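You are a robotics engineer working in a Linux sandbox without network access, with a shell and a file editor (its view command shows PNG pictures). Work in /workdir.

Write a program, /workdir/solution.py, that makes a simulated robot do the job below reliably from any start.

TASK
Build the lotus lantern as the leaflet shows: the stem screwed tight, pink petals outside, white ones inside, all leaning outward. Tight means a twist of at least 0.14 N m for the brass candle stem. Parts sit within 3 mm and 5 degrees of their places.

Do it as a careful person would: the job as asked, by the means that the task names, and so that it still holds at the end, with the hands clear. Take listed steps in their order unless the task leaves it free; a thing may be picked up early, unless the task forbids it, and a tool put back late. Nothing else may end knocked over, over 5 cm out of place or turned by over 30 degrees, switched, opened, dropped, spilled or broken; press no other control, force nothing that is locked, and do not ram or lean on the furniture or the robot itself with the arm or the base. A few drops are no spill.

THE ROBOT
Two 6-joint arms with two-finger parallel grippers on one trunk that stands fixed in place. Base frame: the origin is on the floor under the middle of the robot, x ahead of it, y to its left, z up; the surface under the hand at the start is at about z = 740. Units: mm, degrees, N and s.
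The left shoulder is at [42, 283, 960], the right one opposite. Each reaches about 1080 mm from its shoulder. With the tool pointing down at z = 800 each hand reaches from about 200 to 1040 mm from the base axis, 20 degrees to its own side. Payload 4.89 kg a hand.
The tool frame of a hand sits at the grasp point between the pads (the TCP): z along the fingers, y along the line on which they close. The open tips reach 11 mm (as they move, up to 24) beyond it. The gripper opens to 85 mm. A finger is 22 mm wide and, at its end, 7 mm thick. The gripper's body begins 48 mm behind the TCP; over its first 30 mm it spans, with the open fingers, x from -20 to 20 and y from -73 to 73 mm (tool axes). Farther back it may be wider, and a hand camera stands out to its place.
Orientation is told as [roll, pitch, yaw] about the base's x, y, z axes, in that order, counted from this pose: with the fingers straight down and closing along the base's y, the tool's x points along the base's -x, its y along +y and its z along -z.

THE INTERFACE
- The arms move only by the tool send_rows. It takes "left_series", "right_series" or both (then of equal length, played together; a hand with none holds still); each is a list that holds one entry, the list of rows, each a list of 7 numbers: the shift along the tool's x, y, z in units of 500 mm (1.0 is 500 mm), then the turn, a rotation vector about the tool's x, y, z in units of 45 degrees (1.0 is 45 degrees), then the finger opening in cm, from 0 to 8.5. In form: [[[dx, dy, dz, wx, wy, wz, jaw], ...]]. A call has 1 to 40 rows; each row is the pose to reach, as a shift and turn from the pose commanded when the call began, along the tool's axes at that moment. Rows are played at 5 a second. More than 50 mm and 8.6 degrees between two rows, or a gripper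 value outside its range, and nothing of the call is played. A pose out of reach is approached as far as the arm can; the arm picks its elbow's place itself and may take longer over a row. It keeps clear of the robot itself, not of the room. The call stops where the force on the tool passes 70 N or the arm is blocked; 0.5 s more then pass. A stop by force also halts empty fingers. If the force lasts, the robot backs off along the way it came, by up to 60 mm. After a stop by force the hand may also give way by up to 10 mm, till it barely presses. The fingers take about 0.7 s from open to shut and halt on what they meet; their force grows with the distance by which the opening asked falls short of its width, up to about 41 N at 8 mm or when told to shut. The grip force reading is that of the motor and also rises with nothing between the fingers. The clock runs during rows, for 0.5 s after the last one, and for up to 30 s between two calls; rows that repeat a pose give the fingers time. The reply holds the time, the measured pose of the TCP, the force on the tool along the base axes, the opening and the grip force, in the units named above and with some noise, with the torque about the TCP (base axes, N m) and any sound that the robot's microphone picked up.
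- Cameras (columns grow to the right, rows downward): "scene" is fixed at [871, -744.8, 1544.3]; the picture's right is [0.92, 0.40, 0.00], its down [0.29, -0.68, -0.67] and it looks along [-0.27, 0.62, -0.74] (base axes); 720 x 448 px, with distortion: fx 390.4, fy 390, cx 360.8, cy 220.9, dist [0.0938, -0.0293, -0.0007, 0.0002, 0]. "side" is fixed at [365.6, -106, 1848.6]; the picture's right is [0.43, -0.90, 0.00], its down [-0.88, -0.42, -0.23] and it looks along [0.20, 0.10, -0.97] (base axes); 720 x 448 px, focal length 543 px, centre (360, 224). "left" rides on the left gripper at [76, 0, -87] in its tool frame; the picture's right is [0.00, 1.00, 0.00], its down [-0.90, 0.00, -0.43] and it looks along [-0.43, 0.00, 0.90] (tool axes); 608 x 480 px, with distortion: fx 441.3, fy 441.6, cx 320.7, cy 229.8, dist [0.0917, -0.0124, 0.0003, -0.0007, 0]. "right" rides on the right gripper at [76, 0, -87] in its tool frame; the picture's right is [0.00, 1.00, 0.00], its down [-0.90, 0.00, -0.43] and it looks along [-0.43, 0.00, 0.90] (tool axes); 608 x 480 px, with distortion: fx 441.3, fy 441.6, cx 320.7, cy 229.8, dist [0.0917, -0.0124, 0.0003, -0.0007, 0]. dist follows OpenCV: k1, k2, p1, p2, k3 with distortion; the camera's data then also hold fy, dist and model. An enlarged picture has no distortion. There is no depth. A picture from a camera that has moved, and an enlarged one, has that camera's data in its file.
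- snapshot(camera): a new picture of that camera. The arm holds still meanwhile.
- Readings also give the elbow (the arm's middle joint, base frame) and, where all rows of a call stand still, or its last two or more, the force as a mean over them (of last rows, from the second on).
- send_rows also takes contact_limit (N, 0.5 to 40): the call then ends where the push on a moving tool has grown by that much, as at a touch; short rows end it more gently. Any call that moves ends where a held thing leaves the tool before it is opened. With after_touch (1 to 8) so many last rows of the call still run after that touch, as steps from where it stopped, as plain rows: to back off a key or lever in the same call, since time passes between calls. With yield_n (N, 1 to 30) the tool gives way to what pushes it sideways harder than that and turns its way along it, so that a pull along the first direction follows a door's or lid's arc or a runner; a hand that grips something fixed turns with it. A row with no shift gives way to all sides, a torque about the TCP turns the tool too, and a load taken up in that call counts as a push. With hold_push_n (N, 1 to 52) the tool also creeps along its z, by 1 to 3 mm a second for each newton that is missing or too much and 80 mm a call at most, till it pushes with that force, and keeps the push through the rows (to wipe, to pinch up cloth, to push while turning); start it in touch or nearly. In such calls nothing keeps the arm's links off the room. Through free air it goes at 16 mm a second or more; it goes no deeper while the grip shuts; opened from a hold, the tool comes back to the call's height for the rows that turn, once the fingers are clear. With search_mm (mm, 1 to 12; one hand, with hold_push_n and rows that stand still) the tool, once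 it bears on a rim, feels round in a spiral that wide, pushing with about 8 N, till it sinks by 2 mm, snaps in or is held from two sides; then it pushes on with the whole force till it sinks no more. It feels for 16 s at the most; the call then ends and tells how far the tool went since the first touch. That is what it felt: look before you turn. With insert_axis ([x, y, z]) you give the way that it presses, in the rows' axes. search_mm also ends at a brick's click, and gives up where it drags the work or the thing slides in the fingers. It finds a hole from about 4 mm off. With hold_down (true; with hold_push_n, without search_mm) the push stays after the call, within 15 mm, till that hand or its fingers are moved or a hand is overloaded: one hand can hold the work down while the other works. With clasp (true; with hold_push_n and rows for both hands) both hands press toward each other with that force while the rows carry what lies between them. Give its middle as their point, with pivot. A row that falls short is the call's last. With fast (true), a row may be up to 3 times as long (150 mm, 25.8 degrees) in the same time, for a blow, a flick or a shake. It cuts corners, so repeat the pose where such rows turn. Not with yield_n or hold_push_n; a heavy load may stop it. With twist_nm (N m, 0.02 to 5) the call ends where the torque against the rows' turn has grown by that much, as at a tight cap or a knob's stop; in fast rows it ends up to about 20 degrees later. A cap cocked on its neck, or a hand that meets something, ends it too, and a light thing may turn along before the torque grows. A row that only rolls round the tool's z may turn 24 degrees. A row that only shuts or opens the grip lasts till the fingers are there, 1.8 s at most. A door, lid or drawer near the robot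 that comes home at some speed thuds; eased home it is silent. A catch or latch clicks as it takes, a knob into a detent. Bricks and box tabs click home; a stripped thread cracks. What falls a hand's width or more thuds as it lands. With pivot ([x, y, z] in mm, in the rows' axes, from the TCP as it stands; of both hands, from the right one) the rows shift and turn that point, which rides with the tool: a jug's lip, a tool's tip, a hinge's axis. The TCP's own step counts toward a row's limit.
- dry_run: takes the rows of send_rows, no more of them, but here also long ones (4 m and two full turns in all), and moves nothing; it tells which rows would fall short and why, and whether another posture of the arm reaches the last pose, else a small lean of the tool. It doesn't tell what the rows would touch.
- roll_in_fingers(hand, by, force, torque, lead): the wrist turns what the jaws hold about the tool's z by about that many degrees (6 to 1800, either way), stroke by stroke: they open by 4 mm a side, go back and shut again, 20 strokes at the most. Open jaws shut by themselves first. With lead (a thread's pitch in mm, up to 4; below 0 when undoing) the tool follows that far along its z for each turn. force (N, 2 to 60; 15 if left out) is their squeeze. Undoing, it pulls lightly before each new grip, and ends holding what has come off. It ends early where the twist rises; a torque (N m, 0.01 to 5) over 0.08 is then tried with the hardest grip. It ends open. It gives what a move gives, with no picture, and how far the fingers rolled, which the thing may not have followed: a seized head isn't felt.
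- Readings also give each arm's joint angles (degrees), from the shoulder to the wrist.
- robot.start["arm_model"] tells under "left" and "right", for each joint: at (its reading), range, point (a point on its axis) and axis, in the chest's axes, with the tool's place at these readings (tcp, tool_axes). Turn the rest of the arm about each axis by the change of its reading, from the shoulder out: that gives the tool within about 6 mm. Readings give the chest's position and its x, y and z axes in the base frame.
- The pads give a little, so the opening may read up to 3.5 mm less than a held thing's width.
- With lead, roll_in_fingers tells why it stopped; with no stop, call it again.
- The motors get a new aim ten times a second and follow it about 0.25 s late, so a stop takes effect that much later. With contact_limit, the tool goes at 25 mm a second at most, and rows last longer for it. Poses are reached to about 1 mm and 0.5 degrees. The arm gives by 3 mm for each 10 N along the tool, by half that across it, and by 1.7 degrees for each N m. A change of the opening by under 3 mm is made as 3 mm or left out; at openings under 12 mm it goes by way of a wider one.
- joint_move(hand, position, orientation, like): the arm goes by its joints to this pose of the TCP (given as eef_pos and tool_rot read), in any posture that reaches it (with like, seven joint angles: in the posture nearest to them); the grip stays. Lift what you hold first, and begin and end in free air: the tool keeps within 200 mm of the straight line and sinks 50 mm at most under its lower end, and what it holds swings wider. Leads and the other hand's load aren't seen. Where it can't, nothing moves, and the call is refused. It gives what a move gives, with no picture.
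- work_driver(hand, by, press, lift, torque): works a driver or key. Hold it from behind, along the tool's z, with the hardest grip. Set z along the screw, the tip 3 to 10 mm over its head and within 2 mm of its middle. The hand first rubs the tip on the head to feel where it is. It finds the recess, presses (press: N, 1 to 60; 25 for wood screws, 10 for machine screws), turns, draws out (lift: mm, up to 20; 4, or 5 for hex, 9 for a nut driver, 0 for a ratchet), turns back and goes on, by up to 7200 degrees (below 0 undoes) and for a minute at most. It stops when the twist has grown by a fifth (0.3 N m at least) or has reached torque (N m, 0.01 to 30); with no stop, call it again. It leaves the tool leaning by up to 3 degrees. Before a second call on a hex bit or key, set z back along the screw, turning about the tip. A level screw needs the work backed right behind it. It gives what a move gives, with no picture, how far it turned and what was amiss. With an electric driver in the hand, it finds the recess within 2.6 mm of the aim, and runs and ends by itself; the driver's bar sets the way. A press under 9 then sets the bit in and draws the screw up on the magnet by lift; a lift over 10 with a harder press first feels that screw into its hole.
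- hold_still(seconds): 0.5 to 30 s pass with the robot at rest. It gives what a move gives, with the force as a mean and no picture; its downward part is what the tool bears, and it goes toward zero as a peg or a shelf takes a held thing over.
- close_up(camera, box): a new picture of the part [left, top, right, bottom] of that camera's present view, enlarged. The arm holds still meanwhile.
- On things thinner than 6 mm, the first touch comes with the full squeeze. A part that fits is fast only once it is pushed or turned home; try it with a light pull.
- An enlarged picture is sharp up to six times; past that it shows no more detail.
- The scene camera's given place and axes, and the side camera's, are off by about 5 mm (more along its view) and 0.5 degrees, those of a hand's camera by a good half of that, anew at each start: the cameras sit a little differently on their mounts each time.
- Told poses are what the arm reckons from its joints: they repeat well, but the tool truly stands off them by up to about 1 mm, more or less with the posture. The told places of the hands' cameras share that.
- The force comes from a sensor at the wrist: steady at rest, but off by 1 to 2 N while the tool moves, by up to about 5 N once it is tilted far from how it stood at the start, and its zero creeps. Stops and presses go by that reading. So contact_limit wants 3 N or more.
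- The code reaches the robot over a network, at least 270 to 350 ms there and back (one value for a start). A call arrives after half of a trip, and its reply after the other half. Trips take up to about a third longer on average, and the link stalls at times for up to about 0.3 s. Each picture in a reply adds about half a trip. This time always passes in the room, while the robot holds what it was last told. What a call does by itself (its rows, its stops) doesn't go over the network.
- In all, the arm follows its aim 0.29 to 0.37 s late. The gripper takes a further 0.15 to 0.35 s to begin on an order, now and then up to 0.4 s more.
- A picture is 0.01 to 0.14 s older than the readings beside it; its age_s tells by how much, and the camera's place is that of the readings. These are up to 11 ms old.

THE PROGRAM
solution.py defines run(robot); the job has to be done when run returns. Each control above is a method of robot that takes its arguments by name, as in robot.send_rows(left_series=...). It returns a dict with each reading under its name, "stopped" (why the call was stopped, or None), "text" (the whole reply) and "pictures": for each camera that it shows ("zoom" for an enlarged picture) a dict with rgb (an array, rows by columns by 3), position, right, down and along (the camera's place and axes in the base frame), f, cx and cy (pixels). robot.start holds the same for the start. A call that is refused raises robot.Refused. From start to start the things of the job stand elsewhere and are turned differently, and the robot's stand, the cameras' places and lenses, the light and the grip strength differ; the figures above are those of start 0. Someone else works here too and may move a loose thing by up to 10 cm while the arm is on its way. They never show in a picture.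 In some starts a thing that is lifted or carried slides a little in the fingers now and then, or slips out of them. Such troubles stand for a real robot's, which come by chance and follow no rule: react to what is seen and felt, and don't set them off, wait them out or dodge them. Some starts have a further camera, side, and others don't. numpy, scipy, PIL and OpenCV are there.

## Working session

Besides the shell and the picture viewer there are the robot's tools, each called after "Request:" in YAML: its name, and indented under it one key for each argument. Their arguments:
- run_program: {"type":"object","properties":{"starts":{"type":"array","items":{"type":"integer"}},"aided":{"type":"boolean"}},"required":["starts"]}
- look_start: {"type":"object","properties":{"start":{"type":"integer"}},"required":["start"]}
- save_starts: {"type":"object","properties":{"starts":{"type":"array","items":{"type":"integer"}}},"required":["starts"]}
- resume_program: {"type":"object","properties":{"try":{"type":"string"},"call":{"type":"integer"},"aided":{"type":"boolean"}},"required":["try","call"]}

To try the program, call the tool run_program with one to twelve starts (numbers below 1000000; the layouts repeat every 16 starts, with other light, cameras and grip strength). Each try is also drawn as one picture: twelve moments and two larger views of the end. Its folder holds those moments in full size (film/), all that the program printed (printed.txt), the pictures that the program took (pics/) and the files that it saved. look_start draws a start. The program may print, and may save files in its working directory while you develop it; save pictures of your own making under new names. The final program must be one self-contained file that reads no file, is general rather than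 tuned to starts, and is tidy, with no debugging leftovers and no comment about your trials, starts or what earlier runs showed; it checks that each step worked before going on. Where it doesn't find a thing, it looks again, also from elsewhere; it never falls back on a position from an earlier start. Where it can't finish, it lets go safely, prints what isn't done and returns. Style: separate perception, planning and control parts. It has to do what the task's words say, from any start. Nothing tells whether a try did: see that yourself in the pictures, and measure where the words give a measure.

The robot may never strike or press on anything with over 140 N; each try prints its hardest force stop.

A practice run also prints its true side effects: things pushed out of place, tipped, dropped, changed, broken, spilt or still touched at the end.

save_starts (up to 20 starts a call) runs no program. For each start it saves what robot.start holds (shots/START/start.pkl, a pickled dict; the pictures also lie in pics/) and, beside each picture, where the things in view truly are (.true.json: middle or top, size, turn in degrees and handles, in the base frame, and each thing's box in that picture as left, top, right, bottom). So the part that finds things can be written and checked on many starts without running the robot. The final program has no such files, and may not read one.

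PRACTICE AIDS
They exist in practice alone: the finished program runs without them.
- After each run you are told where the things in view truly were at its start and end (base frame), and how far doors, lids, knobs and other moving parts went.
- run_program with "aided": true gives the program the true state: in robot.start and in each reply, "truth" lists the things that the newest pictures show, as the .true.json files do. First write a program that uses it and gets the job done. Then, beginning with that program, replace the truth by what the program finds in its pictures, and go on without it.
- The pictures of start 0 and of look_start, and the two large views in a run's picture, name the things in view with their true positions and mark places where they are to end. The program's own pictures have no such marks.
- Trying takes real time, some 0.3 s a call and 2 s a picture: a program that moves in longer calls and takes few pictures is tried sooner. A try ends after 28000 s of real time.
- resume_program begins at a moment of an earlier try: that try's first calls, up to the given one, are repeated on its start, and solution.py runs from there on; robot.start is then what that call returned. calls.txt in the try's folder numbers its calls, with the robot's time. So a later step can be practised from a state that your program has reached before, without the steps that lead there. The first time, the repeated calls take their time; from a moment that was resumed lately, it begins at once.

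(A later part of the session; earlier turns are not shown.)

Request:
run_program:
  starts: [71,70,72,73]

```text
start 71: the program ran to its end; ended at 1004 s after 480 calls; force stops 0; side effects: none; picture: runs/019_start71/film.png
truly, at the start (base frame, mm): lantern base middle [547.0, 35.0, 756.0], turned -90.0 degrees; amber glass liner middle [415.0, 103.0, 748.0], turned 93.0 degrees; tall tealight middle [354.0, 37.0, 750.0], turned -100.0 degrees; pink petal middle [527.0, 457.0, 742.0], turned 79.0 degrees; pink petal middle [365.0, 317.0, 742.0], turned -43.0 degrees; pink petal middle [505.0, 192.0, 752.0], turned -44.0 degrees; pink petal middle [674.0, 435.0, 742.0], turned -19.0 degrees; pink petal middle [648.0, 295.0, 742.0], turned 157.0 degrees; pink petal middle [627.0, 193.0, 742.0], turned -179.0 degrees; white petal middle [537.0, -419.0, 746.0], turned -122.0 degrees; white petal middle [316.0, -132.0, 746.0], turned 176.0 degrees; white petal middle [364.0, -155.0, 746.0], turned -102.0 degrees; white petal middle [363.0, -298.0, 746.0], turned 153.0 degrees; white petal middle [338.0, -233.0, 746.0], turned 113.0 degrees; white petal middle [632.0, -128.0, 746.0], turned -1.0 degrees; brass candle stem middle [392.0, -58.0, 758.0], turned -6.0 degrees
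truly, at the end (base frame, mm): lantern base middle [547.0, 35.0, 756.0], turned -93.0 degrees; amber glass liner middle [547.0, 35.0, 802.0], turned 93.0 degrees; tall tealight middle [547.0, 34.0, 810.0], turned -100.0 degrees; pink petal middle [525.0, 458.0, 742.0], turned 79.0 degrees; pink petal middle [456.0, -12.0, 787.0], turned 117.0 degrees; pink petal middle [551.0, 137.0, 787.0], turned -3.0 degrees; pink petal middle [637.0, 82.0, 787.0], turned -63.0 degrees; pink petal middle [460.0, 90.0, 787.0], turned 58.0 degrees; pink petal middle [633.0, -20.0, 787.0], turned -122.0 degrees; white petal middle [537.0, -419.0, 746.0], turned -122.0 degrees; white petal middle [316.0, -132.0, 746.0], turned 176.0 degrees; white petal middle [364.0, -155.0, 746.0], turned -102.0 degrees; white petal middle [363.0, -298.0, 746.0], turned 153.0 degrees; white petal middle [338.0, -233.0, 746.0], turned 113.0 degrees; white petal middle [349.0, 8.0, 746.0], turned -1.0 degrees; brass candle stem middle [547.0, 35.0, 782.0], turned -5.0 degrees

 896   seated v112 ('pink', 1) 0.59 [ 2.2 -0.4  0.9] [-3.4 -2.5  0.2]
 896   seated v112 ('pink', 3) 0.61 [-1.4 -1.3  0.7] [-3.7  0.8 -0.4]
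 896   base v112 0.86 243 [-0.  -0.  -0.2]
 896 SURVEY v112 base [547.   35.1] -32.4 leaflet True racks 2 p0.59 w0.63 w0.63 w0.63 w0.61 w0.60 w0.42
Setback: no pink petal is to be had.
 922   seated v122 ('pink', 2) 0.71 [ 0.2 -0.7 -0.4] [-2.5 -0.8 -0.6]
 922   seated v122 ('pink', 0) 0.56 [-0.5 -1.4 -0.2] [-3.8  0.9 -0.2]
 922   seated v122 ('pink', 4) 0.67 [ 0.7 -1.2  1.2] [-3.7  0.1  0.2]
 922   seated v122 ('pink', 1) 0.52 [ 1.5 -0.9  0.9] [-3.7 -1.7 -0.1]
 922   seated v122 ('pink', 3) 0.65 [-1.2 -0.9  1.3] [-3.5  0.3 -0.9]
 922   base v122 0.86 381 [-0.1 -0.1 -0. ]
 922 SURVEY v122 base [547.   35.1] -32.4 leaflet True racks 2 p0.68 w0.66 w0.63 w0.61 w0.61 w0.52 w0.41
Setback: no pink petal is to be had.
 949   seated v132 ('pink', 2) 0.71 [ 0.2 -0.5  1.4] [-2.9 -0.7 -0.2]
 949   seated v132 ('pink', 0) 0.53 [ 0.1 -0.9 -1.1] [-3.5 -0.7 -1.3]
 949   seated v132 ('pink', 4) 0.67 [ 0.3 -1.5  0.2] [-4.1  1.3  2.1]
 949   seated v132 ('pink', 1) 0.59 [ 1.8 -0.2  1.1] [-3.4 -2.3  0.3]
 949   seated v132 ('pink', 3) 0.67 [-1.  -1.2  1.4] [-3.7  0.9 -0.4]
 949   base v132 0.87 246 [ 0.   0.1 -0.2]
 949 SURVEY v132 base [547.   35.1] -32.4 leaflet True racks 2 p0.58 w0.62 w0.62 w0.62 w0.61 w0.60 w0.44
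Setback: no pink petal is to be had.
 975   seated v142 ('pink', 2) 0.70 [ 0.4 -0.8 -1.2] [-2.7 -0.9 -0.8]
 975   seated v142 ('pink', 0) 0.52 [-0.5 -1.3 -0.2] [-3.8  0.7 -0.6]
 975   seated v142 ('pink', 4) 0.65 [ 0.6 -1.3  0.9] [-3.8  0.2  0.3]
 975   seated v142 ('pink', 1) 0.52 [ 1.6 -0.8  0.1] [-3.6 -1.9 -0.8]
 975   seated v142 ('pink', 3) 0.62 [-1.2 -1.3  0.7] [-3.9  0.7 -0.5]
 975   base v142 0.83 372 [-0.  -0.  -0.1]
 975 SURVEY v142 base [547.   35.1] -32.4 leaflet True racks 2 p0.65 w0.66 w0.64 w0.61 w0.61 w0.56 w0.41
Setback: no pink petal is to be had.
1004   seated v152 ('pink', 2) 0.73 [ 0.3 -0.3  0.2] [-2.4 -0.6 -0.1]
1004   seated v152 ('pink', 0) 0.53 [-0.  -0.9 -1.4] [-3.5 -0.5 -1.2]
1004   seated v152 ('pink', 4) 0.66 [-0.2 -0.8 -1.5] [-3.5  0.1  0.5]
1004   seated v152 ('pink', 1) 0.58 [ 1.7 -0.2  1.4] [-3.6 -2.   0.4]
1004   seated v152 ('pink', 3) 0.69 [-0.9 -1.7  2.1] [-4.2  0.9 -0.1]
1004   base v152 0.89 239 [ 0.   0.2 -0.1]
1004 SURVEY v152 base [547.   35.1] -32.4 leaflet True racks 2 p0.68 w0.64 w0.62 w0.62 w0.61 w0.60 w0.42
Setback: no pink petal is to be had.
Not done: pink petal, white petal

start 70: the program ran to its end; ended at 1273 s after 571 calls; force stops 0; side effects: none; picture: runs/019_start70/film.png
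truly, at the start (base frame, mm): lantern base middle [556.0, -104.0, 756.0], turned 99.0 degrees; amber glass liner middle [392.0, -7.0, 748.0], turned 107.0 degrees; tall tealight middle [383.0, -97.0, 750.0], turned 8.0 degrees; pink petal middle [573.0, 324.0, 752.0], turned -161.0 degrees; pink petal middle [410.0, 327.0, 752.0], turned -133.0 degrees; pink petal middle [402.0, 138.0, 752.0], turned -69.0 degrees; pink petal middle [360.0, 231.0, 742.0], turned -101.0 degrees; pink petal middle [717.0, 259.0, 742.0], turned 26.0 degrees; pink petal middle [632.0, 55.0, 742.0], turned -40.0 degrees; white petal middle [543.0, 57.0, 746.0], turned 13.0 degrees; white petal middle [327.0, -358.0, 746.0], turned 89.0 degrees; white petal middle [578.0, -502.0, 746.0], turned -93.0 degrees; white petal middle [321.0, -308.0, 746.0], turned -25.0 degrees; white petal middle [384.0, -489.0, 746.0], turned -148.0 degrees; white petal middle [389.0, -343.0, 746.0], turned 177.0 degrees; brass candle stem middle [387.0, -178.0, 758.0], turned 80.0 degrees
truly, at the end (base frame, mm): lantern base middle [556.0, -104.0, 756.0], turned 94.0 degrees; amber glass liner middle [556.0, -105.0, 802.0], turned 107.0 degrees; tall tealight middle [556.0, -105.0, 810.0], turned 8.0 degrees; pink petal middle [549.0, -2.0, 787.0], turned 4.0 degrees; pink petal middle [563.0, -206.0, 787.0], turned -176.0 degrees; pink petal middle [464.0, -60.0, 787.0], turned 64.0 degrees; pink petal middle [472.0, -162.0, 787.0], turned 124.0 degrees; pink petal middle [648.0, -149.0, 787.0], turned -116.0 degrees; pink petal middle [641.0, -48.0, 787.0], turned -56.0 degrees; white petal middle [525.0, -57.0, 798.0], turned 34.0 degrees; white petal middle [588.0, -151.0, 798.0], turned -146.0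 degrees; white petal middle [613.0, -101.0, 798.0], turned -86.0 degrees; white petal middle [499.0, -108.0, 798.0], turned 94.0 degrees; white petal middle [531.0, -155.0, 798.0], turned 154.0 degrees; white petal middle [581.0, -53.0, 798.0], turned -26.0 degrees; brass candle stem middle [556.0, -104.0, 782.0], turned 77.0 degrees
7]
1110   seated v152 ('white', 4) 0.49 [ 0.3  1.3 -0.4] [-2.3  0.3 -0.4]
1110   seated v152 ('white', 3) 0.66 [-0.5 -1.   0.6] [-4.4 -0.1 -0.5]
1110   base v152 0.71 44 [ 0.4  0.1 -0.6]
1110 SURVEY v152 base [ 556.4 -104.2] -25.9 leaflet True racks 2 w0.63 w0.61
1110 JOB white [ 331. -372.  743.] 0.61 left tab 109.03473103747642 in c5 -> ('white', 5) (25, True, array([ 340., -353.,  815.])) cpu 103
1126   loose v153 ('0.69', '[ 1.1  1.1 -0.3] [0.6 0.1 0.3]')
1134   reach [-0.1 -0.4 -0.1] tips 3.3
1135   grasp left 16.0 39.0
1152   held v154 0.87 [-0.3 -0.8 -0.5] [-0.9 -0.2 -0.3]
1159   grasp right 41.4 38.7
1175   held v155 0.80 [ 0.1 -0.4  0. ] [ 0.2 -0.2  0. ]
1180   held v156 0.82 [ 0. -0. -0.] [-0.  0. -0.]
1180   base v156 0.99 16 [ 0.4  0.4 -0. ]
1190   press [-0.4 -0.5  3.1] -> [ -0.3  -0.4 -11.9] True [-0.2  1.9 -0.7]
1195   seated v157 ('white', 5) 0.91 [-0.2 -0.6 -0.2] [-3.1  0.1  0.1]
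1195 JOB white [ 388. -340.  743.] 0.63 right tab 108.98962501005681 out c0 -> ('white', 1) (25, True, array([ 410., -286.,  815.])) cpu 105
1201   loose v158 ('0.71', '[-0.   1.5 -0.4] [ 0.7  0.5 -0.5]')
1207   reach [ 0.5 -0.7 -0.3] tips 4.1
1209   grasp right 16.0 39.4
1218   held v159 0.87 [ 0.6 -0.7  0.3] [-0.   0.9  0.2]
1226   grasp left 41.4 38.4
1240   held v160 0.86 [-0.  -0.9  0.3] [-0.2 -0.2 -0.2]
1245   held v161 0.92 [-0. -0. -0.] [-0.  0. -0.]
1245   base v161 0.99 16 [0.1 0.4 0. ]
1252   press [-0.2  0.3  4.3] -> [ -0.2   0.  -12. ] True [-0.2 -0.7  2.1]
1257   seated v162 ('white', 1) 0.90 [ 0.  -0.5  0.1] [-3.3  0.1  0. ]
1273   seated v165 ('tealight', 0) 0.74 [-0.8 -0.8  0.4] [-0.3 -0.8  0. ]
1273   seated v165 ('pink', 0) 0.63 [-0.5 -1.4  0.6] [-3.5  0.7  0.5]
1273   seated v165 ('pink', 1) 0.56 [ 0.2 -1.8  1.3] [-3.6 -0.5 -0.7]
1273   seated v165 ('pink', 2) 0.62 [ 0.3 -0.3 -1. ] [-2.4 -0.1  0.7]
1273   seated v165 ('pink', 3) 0.66 [-0.6 -0.4  0.2] [-2.8 -0.1  0.1]
1273   seated v165 ('pink', 4) 0.71 [-0.6 -0.6  0.2] [-3.2  0.2 -0.1]
1273   seated v165 ('pink', 5) 0.74 [-0.2 -0.4 -0.2] [-2.8  0.2 -0.1]
1273   seated v165 ('white', 0) 0.76 [ 0.6 -0.6  0.4] [-3.1 -0.4  0.2]
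1273   seated v165 ('white', 1) 0.73 [ 0.2 -0.6  0. ] [-3.2 -0.3 -0. ]
1273   seated v165 ('white', 2) 0.65 [ 0.2 -0.8  0.2] [-3.3 -0.4  0.1]
1273   seated v165 ('white', 3) 0.62 [-1.  -1.2  0.3] [-3.7  0.5 -0.4]
1273   seated v165 ('white', 4) 0.71 [-0.5 -0.2  0.5] [-3.2  0.1  0. ]
1273   seated v165 ('white', 5) 0.70 [-0.4 -0.   0.4] [-3.  -0.  -0.1]
The lantern is built.

start 72: the program ran to its end; ended at 1157 s after 481 calls; force stops 0; side effects: none; picture: runs/019_start72/film.png
truly, at the start (base frame, mm): lantern base middle [717.0, 26.0, 756.0], turned 7.0 degrees; amber glass liner middle [563.0, 93.0, 748.0], turned -153.0 degrees; tall tealight middle [524.0, -9.0, 750.0], turned 98.0 degrees; pink petal middle [581.0, 294.0, 752.0], turned -68.0 degrees; pink petal middle [483.0, 275.0, 742.0], turned -169.0 degrees; pink petal middle [865.0, 257.0, 742.0], turned -178.0 degrees; pink petal middle [905.0, 358.0, 742.0], turned -88.0 degrees; pink petal middle [726.0, 270.0, 781.0], turned -90.0 degrees; pink petal middle [530.0, 180.0, 742.0], turned 0.0 degrees; white petal middle [462.0, -182.0, 746.0], turned -128.0 degrees; white petal middle [515.0, -216.0, 750.0], turned -55.0 degrees; white petal middle [636.0, -113.0, 746.0], turned -152.0 degrees; white petal middle [610.0, -483.0, 746.0], turned 119.0 degrees; white petal middle [486.0, -369.0, 746.0], turned 7.0 degrees; white petal middle [808.0, -112.0, 746.0], turned 97.0 degrees; brass candle stem middle [531.0, -87.0, 758.0], turned -100.0 degrees
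truly, at the end (base frame, mm): lantern base middle [717.0, 25.0, 756.0], turned 7.0 degrees; amber glass liner middle [717.0, 25.0, 802.0], turned -153.0 degrees; tall tealight middle [717.0, 25.0, 810.0], turned 94.0 degrees; pink petal middle [655.0, 106.0, 787.0], turned 37.0 degrees; pink petal middle [616.0, 13.0, 787.0], turned 97.0 degrees; pink petal middle [818.0, 38.0, 787.0], turned -83.0 degrees; pink petal middle [778.0, -56.0, 787.0], turned -143.0 degrees; pink petal middle [757.0, 119.0, 787.0], turned -23.0 degrees; pink petal middle [677.0, -69.0, 787.0], turned 157.0 degrees; white petal middle [665.0, 48.0, 798.0], turned 67.0 degrees; white petal middle [724.0, -31.0, 798.0], turned -173.0 degrees; white petal middle [672.0, -9.0, 798.0], turned 127.0 degrees; white petal middle [762.0, 59.0, 798.0], turned -53.0 degrees; white petal middle [710.0, 82.0, 798.0], turned 7.0 degrees; white petal middle [769.0, 3.0, 798.0], turned -113.0 degrees; brass candle stem middle [717.0, 25.0, 782.0], turned -97.0 degrees
ut c-0 -> ('white', 2) (25, True, array([ 550., -151.,  815.])) cpu 57
 970   loose v80 ('0.77', '[ 0.4  1.7 -0.4] [ 1.  -0.   0.1]')
 977   reach [ 0.  -0.  -0.5] tips 4.6
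 979   grasp left 16.1 21.3
 988   held v81 0.88 [ 0.4 -1.2 -0.4] [-0.8  0.2 -0.2]
 997   grasp right 41.6 20.8
1009   held v82 0.80 [ 0.3 -0.1  0.6] [ 0.3 -0.1 -0.1]
1015   held v83 0.89 [ 0. -0.  0.] [-0.2  0.  -0.1]
1015   base v83 0.89 14 [ 0.4  0.3 -0.1]
1025   press [ 0.8 -0.1  4.1] -> [  0.5  -0.1 -12. ] False [0.7 1.1 3.4]
1031   seated v84 ('white', 2) 0.89 [-0.  -0.4 -0.1] [-3.1  0.2  0.1]
1031 JOB white [ 506. -221.  743.] 0.54 right across 108.95595833153725 out c5 -> None None cpu 59
1042   loose v85 ('0.80', '[13.1  0.6 -5.1] [ 2.2  7.2 -0.6]')
1049   touch [ 0.3  0.3 -3.7] [-0.5  0.4  0.7]
1051   reach [0.4 0.3 1.1] tips -0.4
1053   grasp right 41.6 20.7
1065   touch [ -0.1  -0.4 -15.7] [-0.4  0.4  0.9]
1070   laid [496.5  -0.8 742.9]
1070 JOB white [496.  -1. 743.] 1.00 left tab 109.00000000000001 out c-0 -> ('white', 4) (25, True, array([ 550., -151.,  815.])) cpu 60
1077   loose v86 ('0.78', '[-0.1  1.4 -0.6] [0.7 0.2 0.9]')
1084   reach [-0.1 -0.1 -0.4] tips 4.1
1086   grasp left 16.1 21.1
1095   held v87 0.89 [ 0.2 -1.3 -0.3] [-0.4  0.1 -0.7]
1102   grasp right 41.6 20.8
1118   held v88 0.91 [ 0.3  0.7 -0.2] [ 0.5 -0.2 -0. ]
1123   held v89 0.90 [ 0. -0.  0.] [ 0.  -0.  -0.1]
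1123   base v89 0.98 16 [0.2 0.1 0.1]
1134   press [-0.7  0.1  3.3] -> [ -0.4   0.2 -12. ] True [-1.1  0.7  0.8]
1139   seated v90 ('white', 4) 0.80 [-0.3 -0.9 -0.5] [-3.4 -0.1 -0. ]
1157   seated v93 ('tealight', 0) 0.71 [-0.3 -0.9  0.7] [-0.2 -0.6  0. ]
1157   seated v93 ('pink', 0) 0.55 [ 0.4 -0.1 -1. ] [-1.8  0.1  0.4]
1157   seated v93 ('pink', 1) 0.69 [ 0.4 -1.7  0.4] [-3.3 -0.1 -0.2]
1157   seated v93 ('pink', 2) 0.68 [-0.5 -1.5  1.1] [-3.4 -0.   0.4]
1157   seated v93 ('pink', 3) 0.60 [-0.5 -0.8  1. ] [-3.1  0.7 -0.2]
1157   seated v93 ('pink', 4) 0.60 [-0.5  0.   0.1] [-2.4 -0.  -1.1]
1157   seated v93 ('pink', 5) 0.72 [ 0.3 -0.9  1.1] [-3.1  0.3 -0.3]
1157   seated v93 ('white', 0) 0.79 [ 1.2 -1.2  0.6] [-3.4 -0.3 -0.1]
1157   seated v93 ('white', 1) 0.75 [ 0.  -1.3  0.5] [-3.3 -0.   0.3]
1157   seated v93 ('white', 2) 0.60 [ 0.3 -1.4  0.9] [-3.7  0.2  0.7]
1157   seated v93 ('white', 3) 0.69 [-0.8  0.2  1.1] [-3.1  0.1 -0.4]
1157   seated v93 ('white', 4) 0.77 [ 0.1 -0.3  1.2] [-3.2 -0.2 -0.1]
1157   seated v93 ('white', 5) 0.82 [ 1.  -0.4  0.9] [-3.2 -0.2  0.1]
The lantern is built.

start 73: the program ran to its end; ended at 1227 s after 530 calls; force stops 0; side effects: none; picture: runs/019_start73/film.png
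truly, at the start (base frame, mm): lantern base middle [638.0, -86.0, 756.0], turned 178.0 degrees; amber glass liner middle [496.0, -107.0, 748.0], turned 131.0 degrees; tall tealight middle [501.0, 111.0, 750.0], turned 45.0 degrees; pink petal middle [513.0, 289.0, 742.0], turned 122.0 degrees; pink petal middle [615.0, 156.0, 781.0], turned -93.0 degrees; pink petal middle [611.0, 70.0, 781.0], turned -93.0 degrees; pink petal middle [819.0, 46.0, 742.0], turned -129.0 degrees; pink petal middle [647.0, 237.0, 753.0], turned 156.0 degrees; pink petal middle [491.0, 23.0, 742.0], turned -156.0 degrees; white petal middle [533.0, -474.0, 752.0], turned 101.0 degrees; white petal middle [895.0, -336.0, 746.0], turned -83.0 degrees; white petal middle [509.0, -398.0, 746.0], turned -154.0 degrees; white petal middle [510.0, -282.0, 746.0], turned -162.0 degrees; white petal middle [578.0, -568.0, 746.0], turned 81.0 degrees; white petal middle [736.0, -226.0, 746.0], turned 78.0 degrees; brass candle stem middle [602.0, -234.0, 758.0], turned -151.0 degrees
truly, at the end (base frame, mm): lantern base middle [638.0, -85.0, 756.0], turned 176.0 degrees; amber glass liner middle [638.0, -85.0, 802.0], turned 130.0 degrees; tall tealight middle [638.0, -86.0, 810.0], turned 45.0 degrees; pink petal middle [582.0, -171.0, 787.0], turned 146.0 degrees; pink petal middle [684.0, -177.0, 787.0], turned -154.0 degrees; pink petal middle [593.0, 6.0, 787.0], turned 26.0 degrees; pink petal middle [740.0, -92.0, 787.0], turned -94.0 degrees; pink petal middle [695.0, 0.0, 787.0], turned -34.0 degrees; pink petal middle [536.0, -79.0, 787.0], turned 86.0 degrees; white petal middle [635.0, -142.0, 798.0], turned 176.0 degrees; white petal middle [689.0, -60.0, 798.0], turned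 -64.0 degrees; white petal middle [642.0, -29.0, 798.0], turned -4.0 degrees; white petal middle [587.0, -111.0, 798.0], turned 116.0 degrees; white petal middle [686.0, -117.0, 798.0], turned -124.0 degrees; white petal middle [591.0, -54.0, 798.0], turned 56.0 degrees; brass candle stem middle [638.0, -85.0, 782.0], turned -151.0 degrees
7   press [0.2 0.2 4.1] -> [  0.2  -0.1 -11.8] True [ 0.  -1.4  1.4]
1072   seated v102 ('white', 1) 0.90 [ 0.2 -0.6 -0. ] [-3.   0.  -0.1]
1072 JOB white [ 541. -472.  751.] 0.65 right tab 92.34668916511406 out c5 -> ('white', 4) (15, True, array([ 550., -421.,  815.])) cpu 73
1079   loose v103 ('0.72', '[-0.   0.9  0.2] [0.7 0.7 2.2]')
1086   touch [ 0.3  0.  -3.5] [-0.1 -1.4  1. ]
1086   reach [0.3 0.  1.3] tips -0.7
1088   grasp right 16.0 45.1
1099   held v104 0.82 [ 0.3 -0.7 -0.2] [-0.   0.6  0.8]
1108   grasp left 41.5 44.8
1118   held v105 0.83 [-0.4  0.2 -0.8] [-0.1 -0.5 -0.5]
1123   held v106 0.87 [ 0.  -0.  -0.1] [-0.1  0.1  0.1]
1123   base v106 0.94 25 [-0.7 -0.6  0. ]
1132   press [-0.5  0.5  3.6] -> [-0.5  0.4 -2.1] True [-0.1  1.5  0.6]
1138   press [ 0.  -0.2  3.4] -> [ -0.3  -0.1 -11.7] True [-0.1  0.6  0.9]
1144   seated v107 ('white', 4) 0.87 [-0.1  0.2  0.2] [-3.  -0.1 -0.2]
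1144 JOB white [ 585. -569.  743.] 0.67 right tab 108.9996620814659 out c-2 -> ('white', 5) (5, True, array([ 620., -353.,  870.])) cpu 74
1151   loose v108 ('0.81', '[ 0.2  1.3 -0.6] [0.9 0.2 0.6]')
1159   reach [-0.4  0.5  0.8] tips 3.0
1161   grasp right 16.0 45.3
1172   held v109 0.85 [-0.3  0.5 -0.3] [-0.8 -0.8 -0.6]
1179   grasp left 41.5 44.4
1190   held v110 0.66 [-0.4  0.1  0.2] [-0.2  0.  -0.2]
1196   held v111 0.71 [-0.   0.1 -0.2] [-0.1 -0.   0.1]
1196   base v111 1.00 16 [ 0.1 -0.4  0. ]
1206   press [-0.3  1.2  4.3] -> [ -0.1   0.8 -11.8] True [0.3 0.3 1.6]
1212   seated v112 ('white', 5) 0.86 [-0.2  0.   0.2] [-3.1 -0.1  0.1]
1227   seated v115 ('tealight', 0) 0.69 [-0.3 -0.8  0.2] [ 0.3 -0.9 -0. ]
1227   seated v115 ('pink', 0) 0.63 [-0.9 -1.6  1.6] [-3.2  0.7 -0.5]
1227   seated v115 ('pink', 1) 0.71 [-0.8 -1.6  1.4] [-3.2  0.3 -0.2]
1227   seated v115 ('pink', 2) 0.68 [ 0.1 -0.8  1. ] [-2.8 -0.2 -0.3]
1227   seated v115 ('pink', 3) 0.68 [-0.2 -0.8  1.8] [-3.3  0.2 -0.6]
1227   seated v115 ('pink', 4) 0.76 [-0.1 -0.6  0.8] [-2.8 -0.  -0.4]
1227   seated v115 ('pink', 5) 0.70 [ 0.2 -1.4  1.6] [-3.3  0.1  0.1]
1227   seated v115 ('white', 0) 0.81 [ 0.5 -0.9  1.4] [-3.1 -0.  -0.1]
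1227   seated v115 ('white', 1) 0.76 [ 0.5 -0.8  1.4] [-3.1 -0.2  0.1]
1227   seated v115 ('white', 2) 0.67 [ 0.5 -0.6  1.1] [-3.2 -0.   0.2]
1227   seated v115 ('white', 3) 0.68 [ 0.3 -0.7  1.4] [-3.5 -0.1 -0.3]
1227   seated v115 ('white', 4) 0.79 [ 0.1 -0.5  1.3] [-3.2  0.2 -0. ]
1227   seated v115 ('white', 5) 0.88 [ 0.4 -0.9  1.5] [-3.4 -0.1 -0. ]
The lantern is built.
```

```bash
cd /workdir; cat /tmp/top.txt | head -15; grep -E "Setback|JOB|laid|DRAG|!!|SURVEY|drag" runs/019_start71/printed.txt | cut -c1-220
```

```text
top - 19:47:38 up  4:03,  0 users,  load average: 0.46, 0.43, 0.35
Tasks: 95 total, 4 running, 91 sleep, 0 d-sleep, 0 stopped, 0 zombie
%Cpu(s):100.0 us,  0.0 sy,  0.0 ni,  0.0 id,  0.0 wa,  0.0 hi,  0.0 si,  0.0 st 
MiB Mem :   3984.7 total,   2922.2 free,    904.8 used,    383.5 buff/cache     
MiB Swap:      0.0 total,      0.0 free,      0.0 used.   3080.0 avail Mem 

  PID USER      PR  NI    VIRT    RES    SHR S  %CPU  %MEM     TIME+ COMMAND
 4779 agent     20   0  519240 204684  61072 R  78.7   5.0   0:04.56 python3.13
 4787 agent     20   0  519920 205548  61260 R  73.8   5.0   0:04.42 python3.13
 4795 agent     20   0  519844 205172  61040 R  49.2   5.0   0:03.08 python3.13
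    1 root      10 -10   70444  17008   9888 S   0.0   0.4   0:44.13 process_a+
    2 root      20   0       0      0      0 S   0.0   0.0   0:00.00 kthreadd
    3 root      20   0       0      0      0 S   0.0   0.0   0:00.00 pool_work+
    4 root       0 -20       0      0      0 I   0.0   0.0   0:00.00 kworker/R+
    5 root       0 -20       0      0      0 I   0.0   0.0   0:00.00 kworker/R+
  45 SURVEY v12 base [547.   35.4] -29.9 leaflet True racks 2 s0.86 l0.90 t1.00 p0.69 p0.66 p0.62 p0.62 p0.61 p0.59 w0.65 w0.64 w0.62 w0.61 w0.57 w0.41
  45 JOB stem [392. -58. 775.] 0.86 right rim 0 in c-0 -> ('stem', 0) None cpu 6
 162   !! the twist at the wrist rose to the torque asked for []
 167   !! stopped in row 4 (right hand): the torque grew by the amount asked; the commanded pose is now the measured one []
 171 JOB liner [416. 102. 756.] 0.90 left rim 0 in c-0 -> ('liner', 0) None cpu 7
 204 JOB tealight [355.  37. 760.] 1.00 left rim 0 in c-0 -> ('tealight', 0) None cpu 8
 234 JOB white [ 632. -136.  743.] 0.65 right tab 109.03621053118361 out c-0 -> None None cpu 9
 266   laid [348.2  -0.8 742.9]
 266 JOB pink [628. 185. 755.] 0.62 left across -47.82746149793278 out c-1 -> None None cpu 10
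 303   laid [ 669.4 -123.8  754.3]
 303 JOB pink [509. 196. 768.] 0.61 left waist -20 in c5 -> ('pink', 2) None cpu 12
 344 JOB pink [ 669. -124.  754.] 1.00 right waist -20 in c-0 -> ('pink', 0) None cpu 15
 389 JOB pink [370. 322. 754.] 0.66 left waist -20 in c-1 -> ('pink', 4) None cpu 17
 491 JOB pink [676. 442. 754.] 0.62 left waist -20 in c-2 -> ('pink', 1) None cpu 19
 535 JOB pink [646. 288. 755.] 0.59 left tab -59.80726609590366 out c7 -> None None cpu 35
 580   laid [372.9 146.9 754.3]
 580 JOB pink [373. 147. 754.] 1.00 right waist -20 in c1 -> ('pink', 3) None cpu 37
 630 DRAG pink [519. 460. 754.] left [ 2.6 13.8  0. ]
 650   dragged
 671 SURVEY v56 base [547.   35.1] -32.4 leaflet True racks 2 p0.66 w0.66 w0.65 w0.63 w0.62 w0.56 w0.42
 671 DRAG pink [519. 460. 754.] left [-10.6   9.1   0. ]
 689   dragged
 710 SURVEY v67 base [547.   35.1] -32.4 leaflet True racks 2 p0.62 w0.65 w0.64 w0.63 w0.61 w0.60 w0.40
 710 DRAG pink [519. 460. 754.] left [42.5 14.7  0. ]
 735   dragged
 756 SURVEY v78 base [547.   35.1] -32.4 leaflet True racks 2 p0.68 w0.66 w0.63 w0.63 w0.62 w0.53 w0.41
 756 DRAG pink [519. 459. 754.] left [-44.2   8.4   0. ]
 779   dragged
 800 SURVEY v89 base [547.   35.1] -32.4 leaflet True racks 2 p0.65 w0.65 w0.64 w0.62 w0.61 w0.60 w0.43
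 800 DRAG pink [517. 460. 754.] left [23.6  8.3  0. ]
 818   dragged
 840 SURVEY v100 base [547.   35.1] -32.4 leaflet True racks 2 p0.63 w0.66 w0.64 w0.61 w0.61 w0.56 w0.43
 840 JOB pink [519. 454. 765.] 0.63 left waist -35 in c9 -> ('pink', 5) None cpu 76
 854 DRAG pink [516. 459. 753.] left [16.4 18.9  0. ]
 875   dragged
 896 SURVEY v112 base [547.   35.1] -32.4 leaflet True racks 2 p0.59 w0.63 w0.63 w0.63 w0.61 w0.60 w0.42
Setback: no pink petal is to be had.
 922 SURVEY v122 base [547.   35.1] -32.4 leaflet True racks 2 p0.68 w0.66 w0.63 w0.61 w0.61 w0.52 w0.41
Setback: no pink petal is to be had.
 949 SURVEY v132 base [547.   35.1] -32.4 leaflet True racks 2 p0.58 w0.62 w0.62 w0.62 w0.61 w0.60 w0.44
Setback: no pink petal is to be had.
 975 SURVEY v142 base [547.   35.1] -32.4 leaflet True racks 2 p0.65 w0.66 w0.64 w0.61 w0.61 w0.56 w0.41
Setback: no pink petal is to be had.
1004 SURVEY v152 base [547.   35.1] -32.4 leaflet True racks 2 p0.68 w0.64 w0.62 w0.62 w0.61 w0.60 w0.42
Setback: no pink petal is to be had.
```

View /workdir/runs/019_start71/film.png

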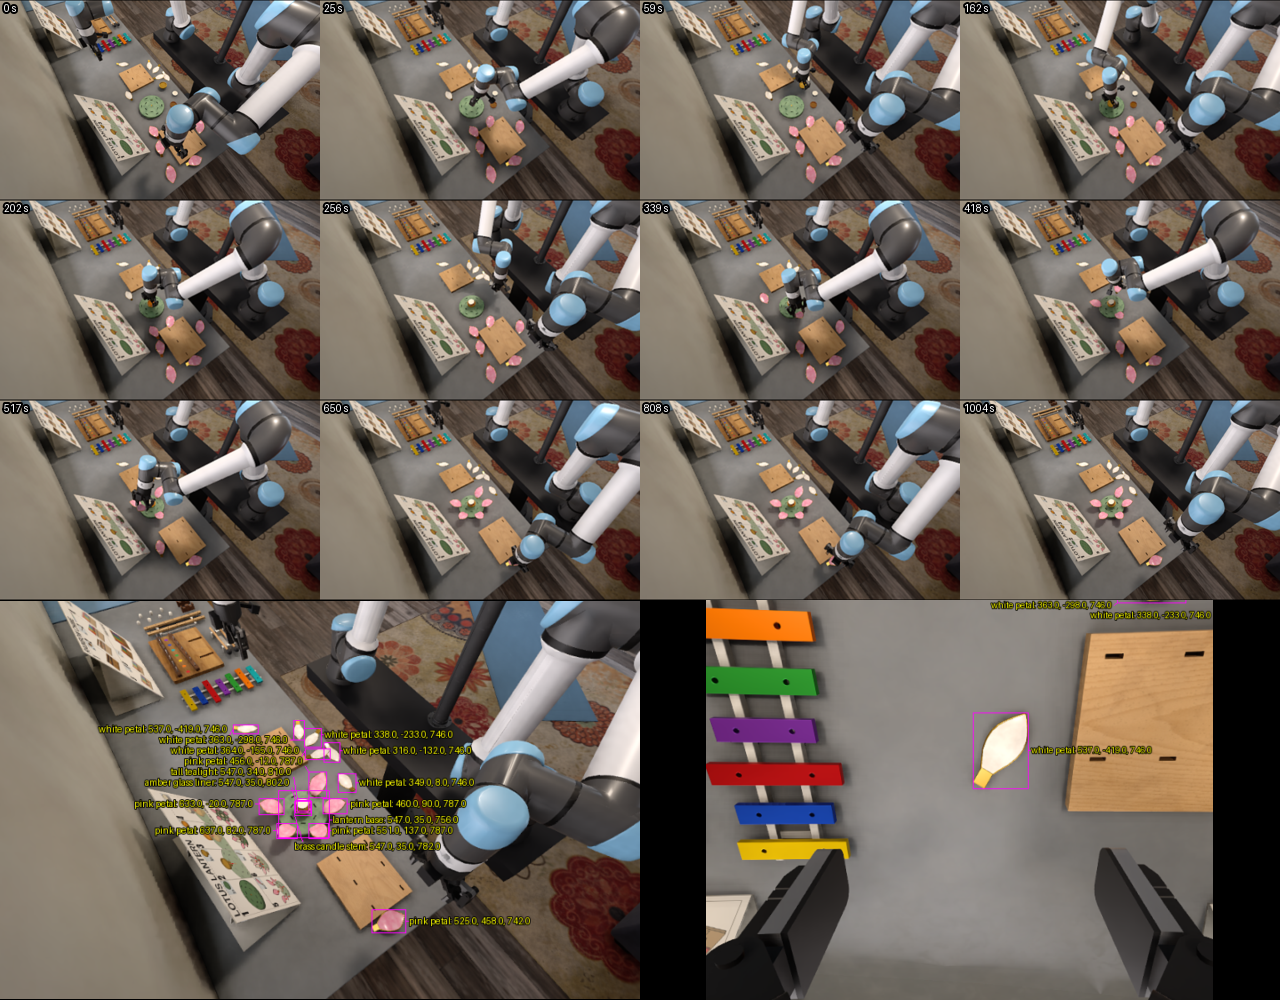

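```bash
cd /workdir && for s in 70 72 73; do echo == $s; grep -E "Setback|laid|DRAG|!!|SURVEY|drag" runs/019_start$s/printed.txt | cut -c1-220; done
```

```text
== 70
  44 SURVEY v12 base [ 556.6 -104.4] -20.6 leaflet True racks 2 s0.79 l0.89 t0.73 p0.64 p0.61 p0.57 p0.57 p0.54 p0.47 w0.62 w0.61 w0.58 w0.58 w0.56 w0.40
 158   !! the twist at the wrist rose to the torque asked for []
 162   !! stopped in row 3 (right hand): the torque grew by the amount asked; the commanded pose is now the measured one []
 247   laid [372.9  -0.8 742.9]
Setback: the left hand has no clear way.
 739 SURVEY v72 base [ 556.3 -104.5] -25.9 leaflet True racks 2 w0.60 w0.58 w0.45
Setback: the left hand has no clear way.
 770 SURVEY v82 base [ 556.3 -104.5] -25.9 leaflet True racks 2 w0.60 w0.59 w0.42
 770 DRAG white [ 338. -360.  743.] left [ -6.2 -12.5   0. ]
 791   dragged
 815 SURVEY v93 base [ 556.3 -104.5] -25.9 leaflet True racks 2 w0.61 w0.59 w0.48
 815 DRAG white [ 335. -365.  743.] left [-21.9 -12.1   0. ]
 839   dragged
 864 SURVEY v104 base [ 556.3 -104.5] -25.9 leaflet True racks 2 w0.62 w0.60 w0.54
 864 DRAG white [ 331. -367.  743.] left [ -7.4 -11.9   0. ]
 885   dragged
 910 SURVEY v115 base [ 556.3 -104.5] -25.9 leaflet True racks 2 w0.61 w0.60 w0.58
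 910 DRAG white [ 330. -368.  743.] left [  6.5 -12.4   0. ]
 935   dragged
 961 SURVEY v126 base [ 556.3 -104.5] -25.9 leaflet True racks 2 w0.64 w0.63 w0.63
 961 DRAG white [ 331. -370.  743.] left [-13.6 -21.    0. ]
 985   dragged
1010 SURVEY v137 base [ 556.3 -104.5] -25.9 leaflet True racks 2 w0.63 w0.63 w0.62
Setback: the left hand has no clear way.
1110 SURVEY v152 base [ 556.4 -104.2] -25.9 leaflet True racks 2 w0.63 w0.61
== 72
  48 SURVEY v12 base [716.6  25.3] 7.3 leaflet True racks 2 s0.87 l0.92 t0.98 p0.67 p0.66 p0.63 p0.59 p0.59 p0.52 w0.67 w0.67 w0.64 w0.64 w0.62 w0.56
 168   !! the twist at the wrist rose to the torque asked for []
 174   !! stopped in row 4 (right hand): the torque grew by the amount asked; the commanded pose is now the measured one []
Setback: the fingers shut to 34 mm on the tealight.
 258 SURVEY v29 base [716.4  24.9] 7.1 leaflet True racks 2 t0.97 p0.66 p0.66 p0.63 p0.62 p0.56 p0.51 w0.66 w0.65 w0.61 w0.59 w0.58 w0.54
 324   laid [496.5  -0.8 742.9]
 593   laid [521.2 -99.2 754.3]
 962   laid [496.5  -0.8 742.9]
1070   laid [496.5  -0.8 742.9]
== 73
  47 SURVEY v12 base [638.2 -85.6] -2.3 leaflet True racks 2 s0.88 l0.80 t0.94 p0.65 p0.61 p0.59 p0.59 p0.58 p0.54 w0.69 w0.62 w0.61 w0.58 w0.55 w0.53
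 169   !! the twist at the wrist rose to the torque asked for []
 175   !! stopped in row 4 (right hand): the torque grew by the amount asked; the commanded pose is now the measured one []
 287   laid [842.4 -74.6 742.9]
 440   !! stopped in row 8 (left hand): the held thing left the tool; the commanded pose is now the measured one []
Setback: the pink petal left the left hand.
 466 SURVEY v45 base [638.6 -86.3] -3.7 leaflet True racks 2 p0.57 p0.55 p0.51 w0.68 w0.62 w0.61 w0.60 w0.56 w0.46
Setback: the petal can't go in as it is held.
 586   laid [817.6  48.5 754.3]
 612 SURVEY v62 base [637.6 -85.2] -3.8 leaflet True racks 2 p0.60 p0.57 w0.68 w0.61 w0.60 w0.59 w0.58 w0.37
 701   laid [817.6  48.5 754.3]
 769   !! stopped in row 5 (left hand): the held thing left the tool; the commanded pose is now the measured one []
Setback: the white petal left the left hand.
 797 SURVEY v82 base [637.6 -86.2] -3.8 leaflet True racks 2 w0.67 w0.65 w0.62 w0.59 w0.56 w0.52
```

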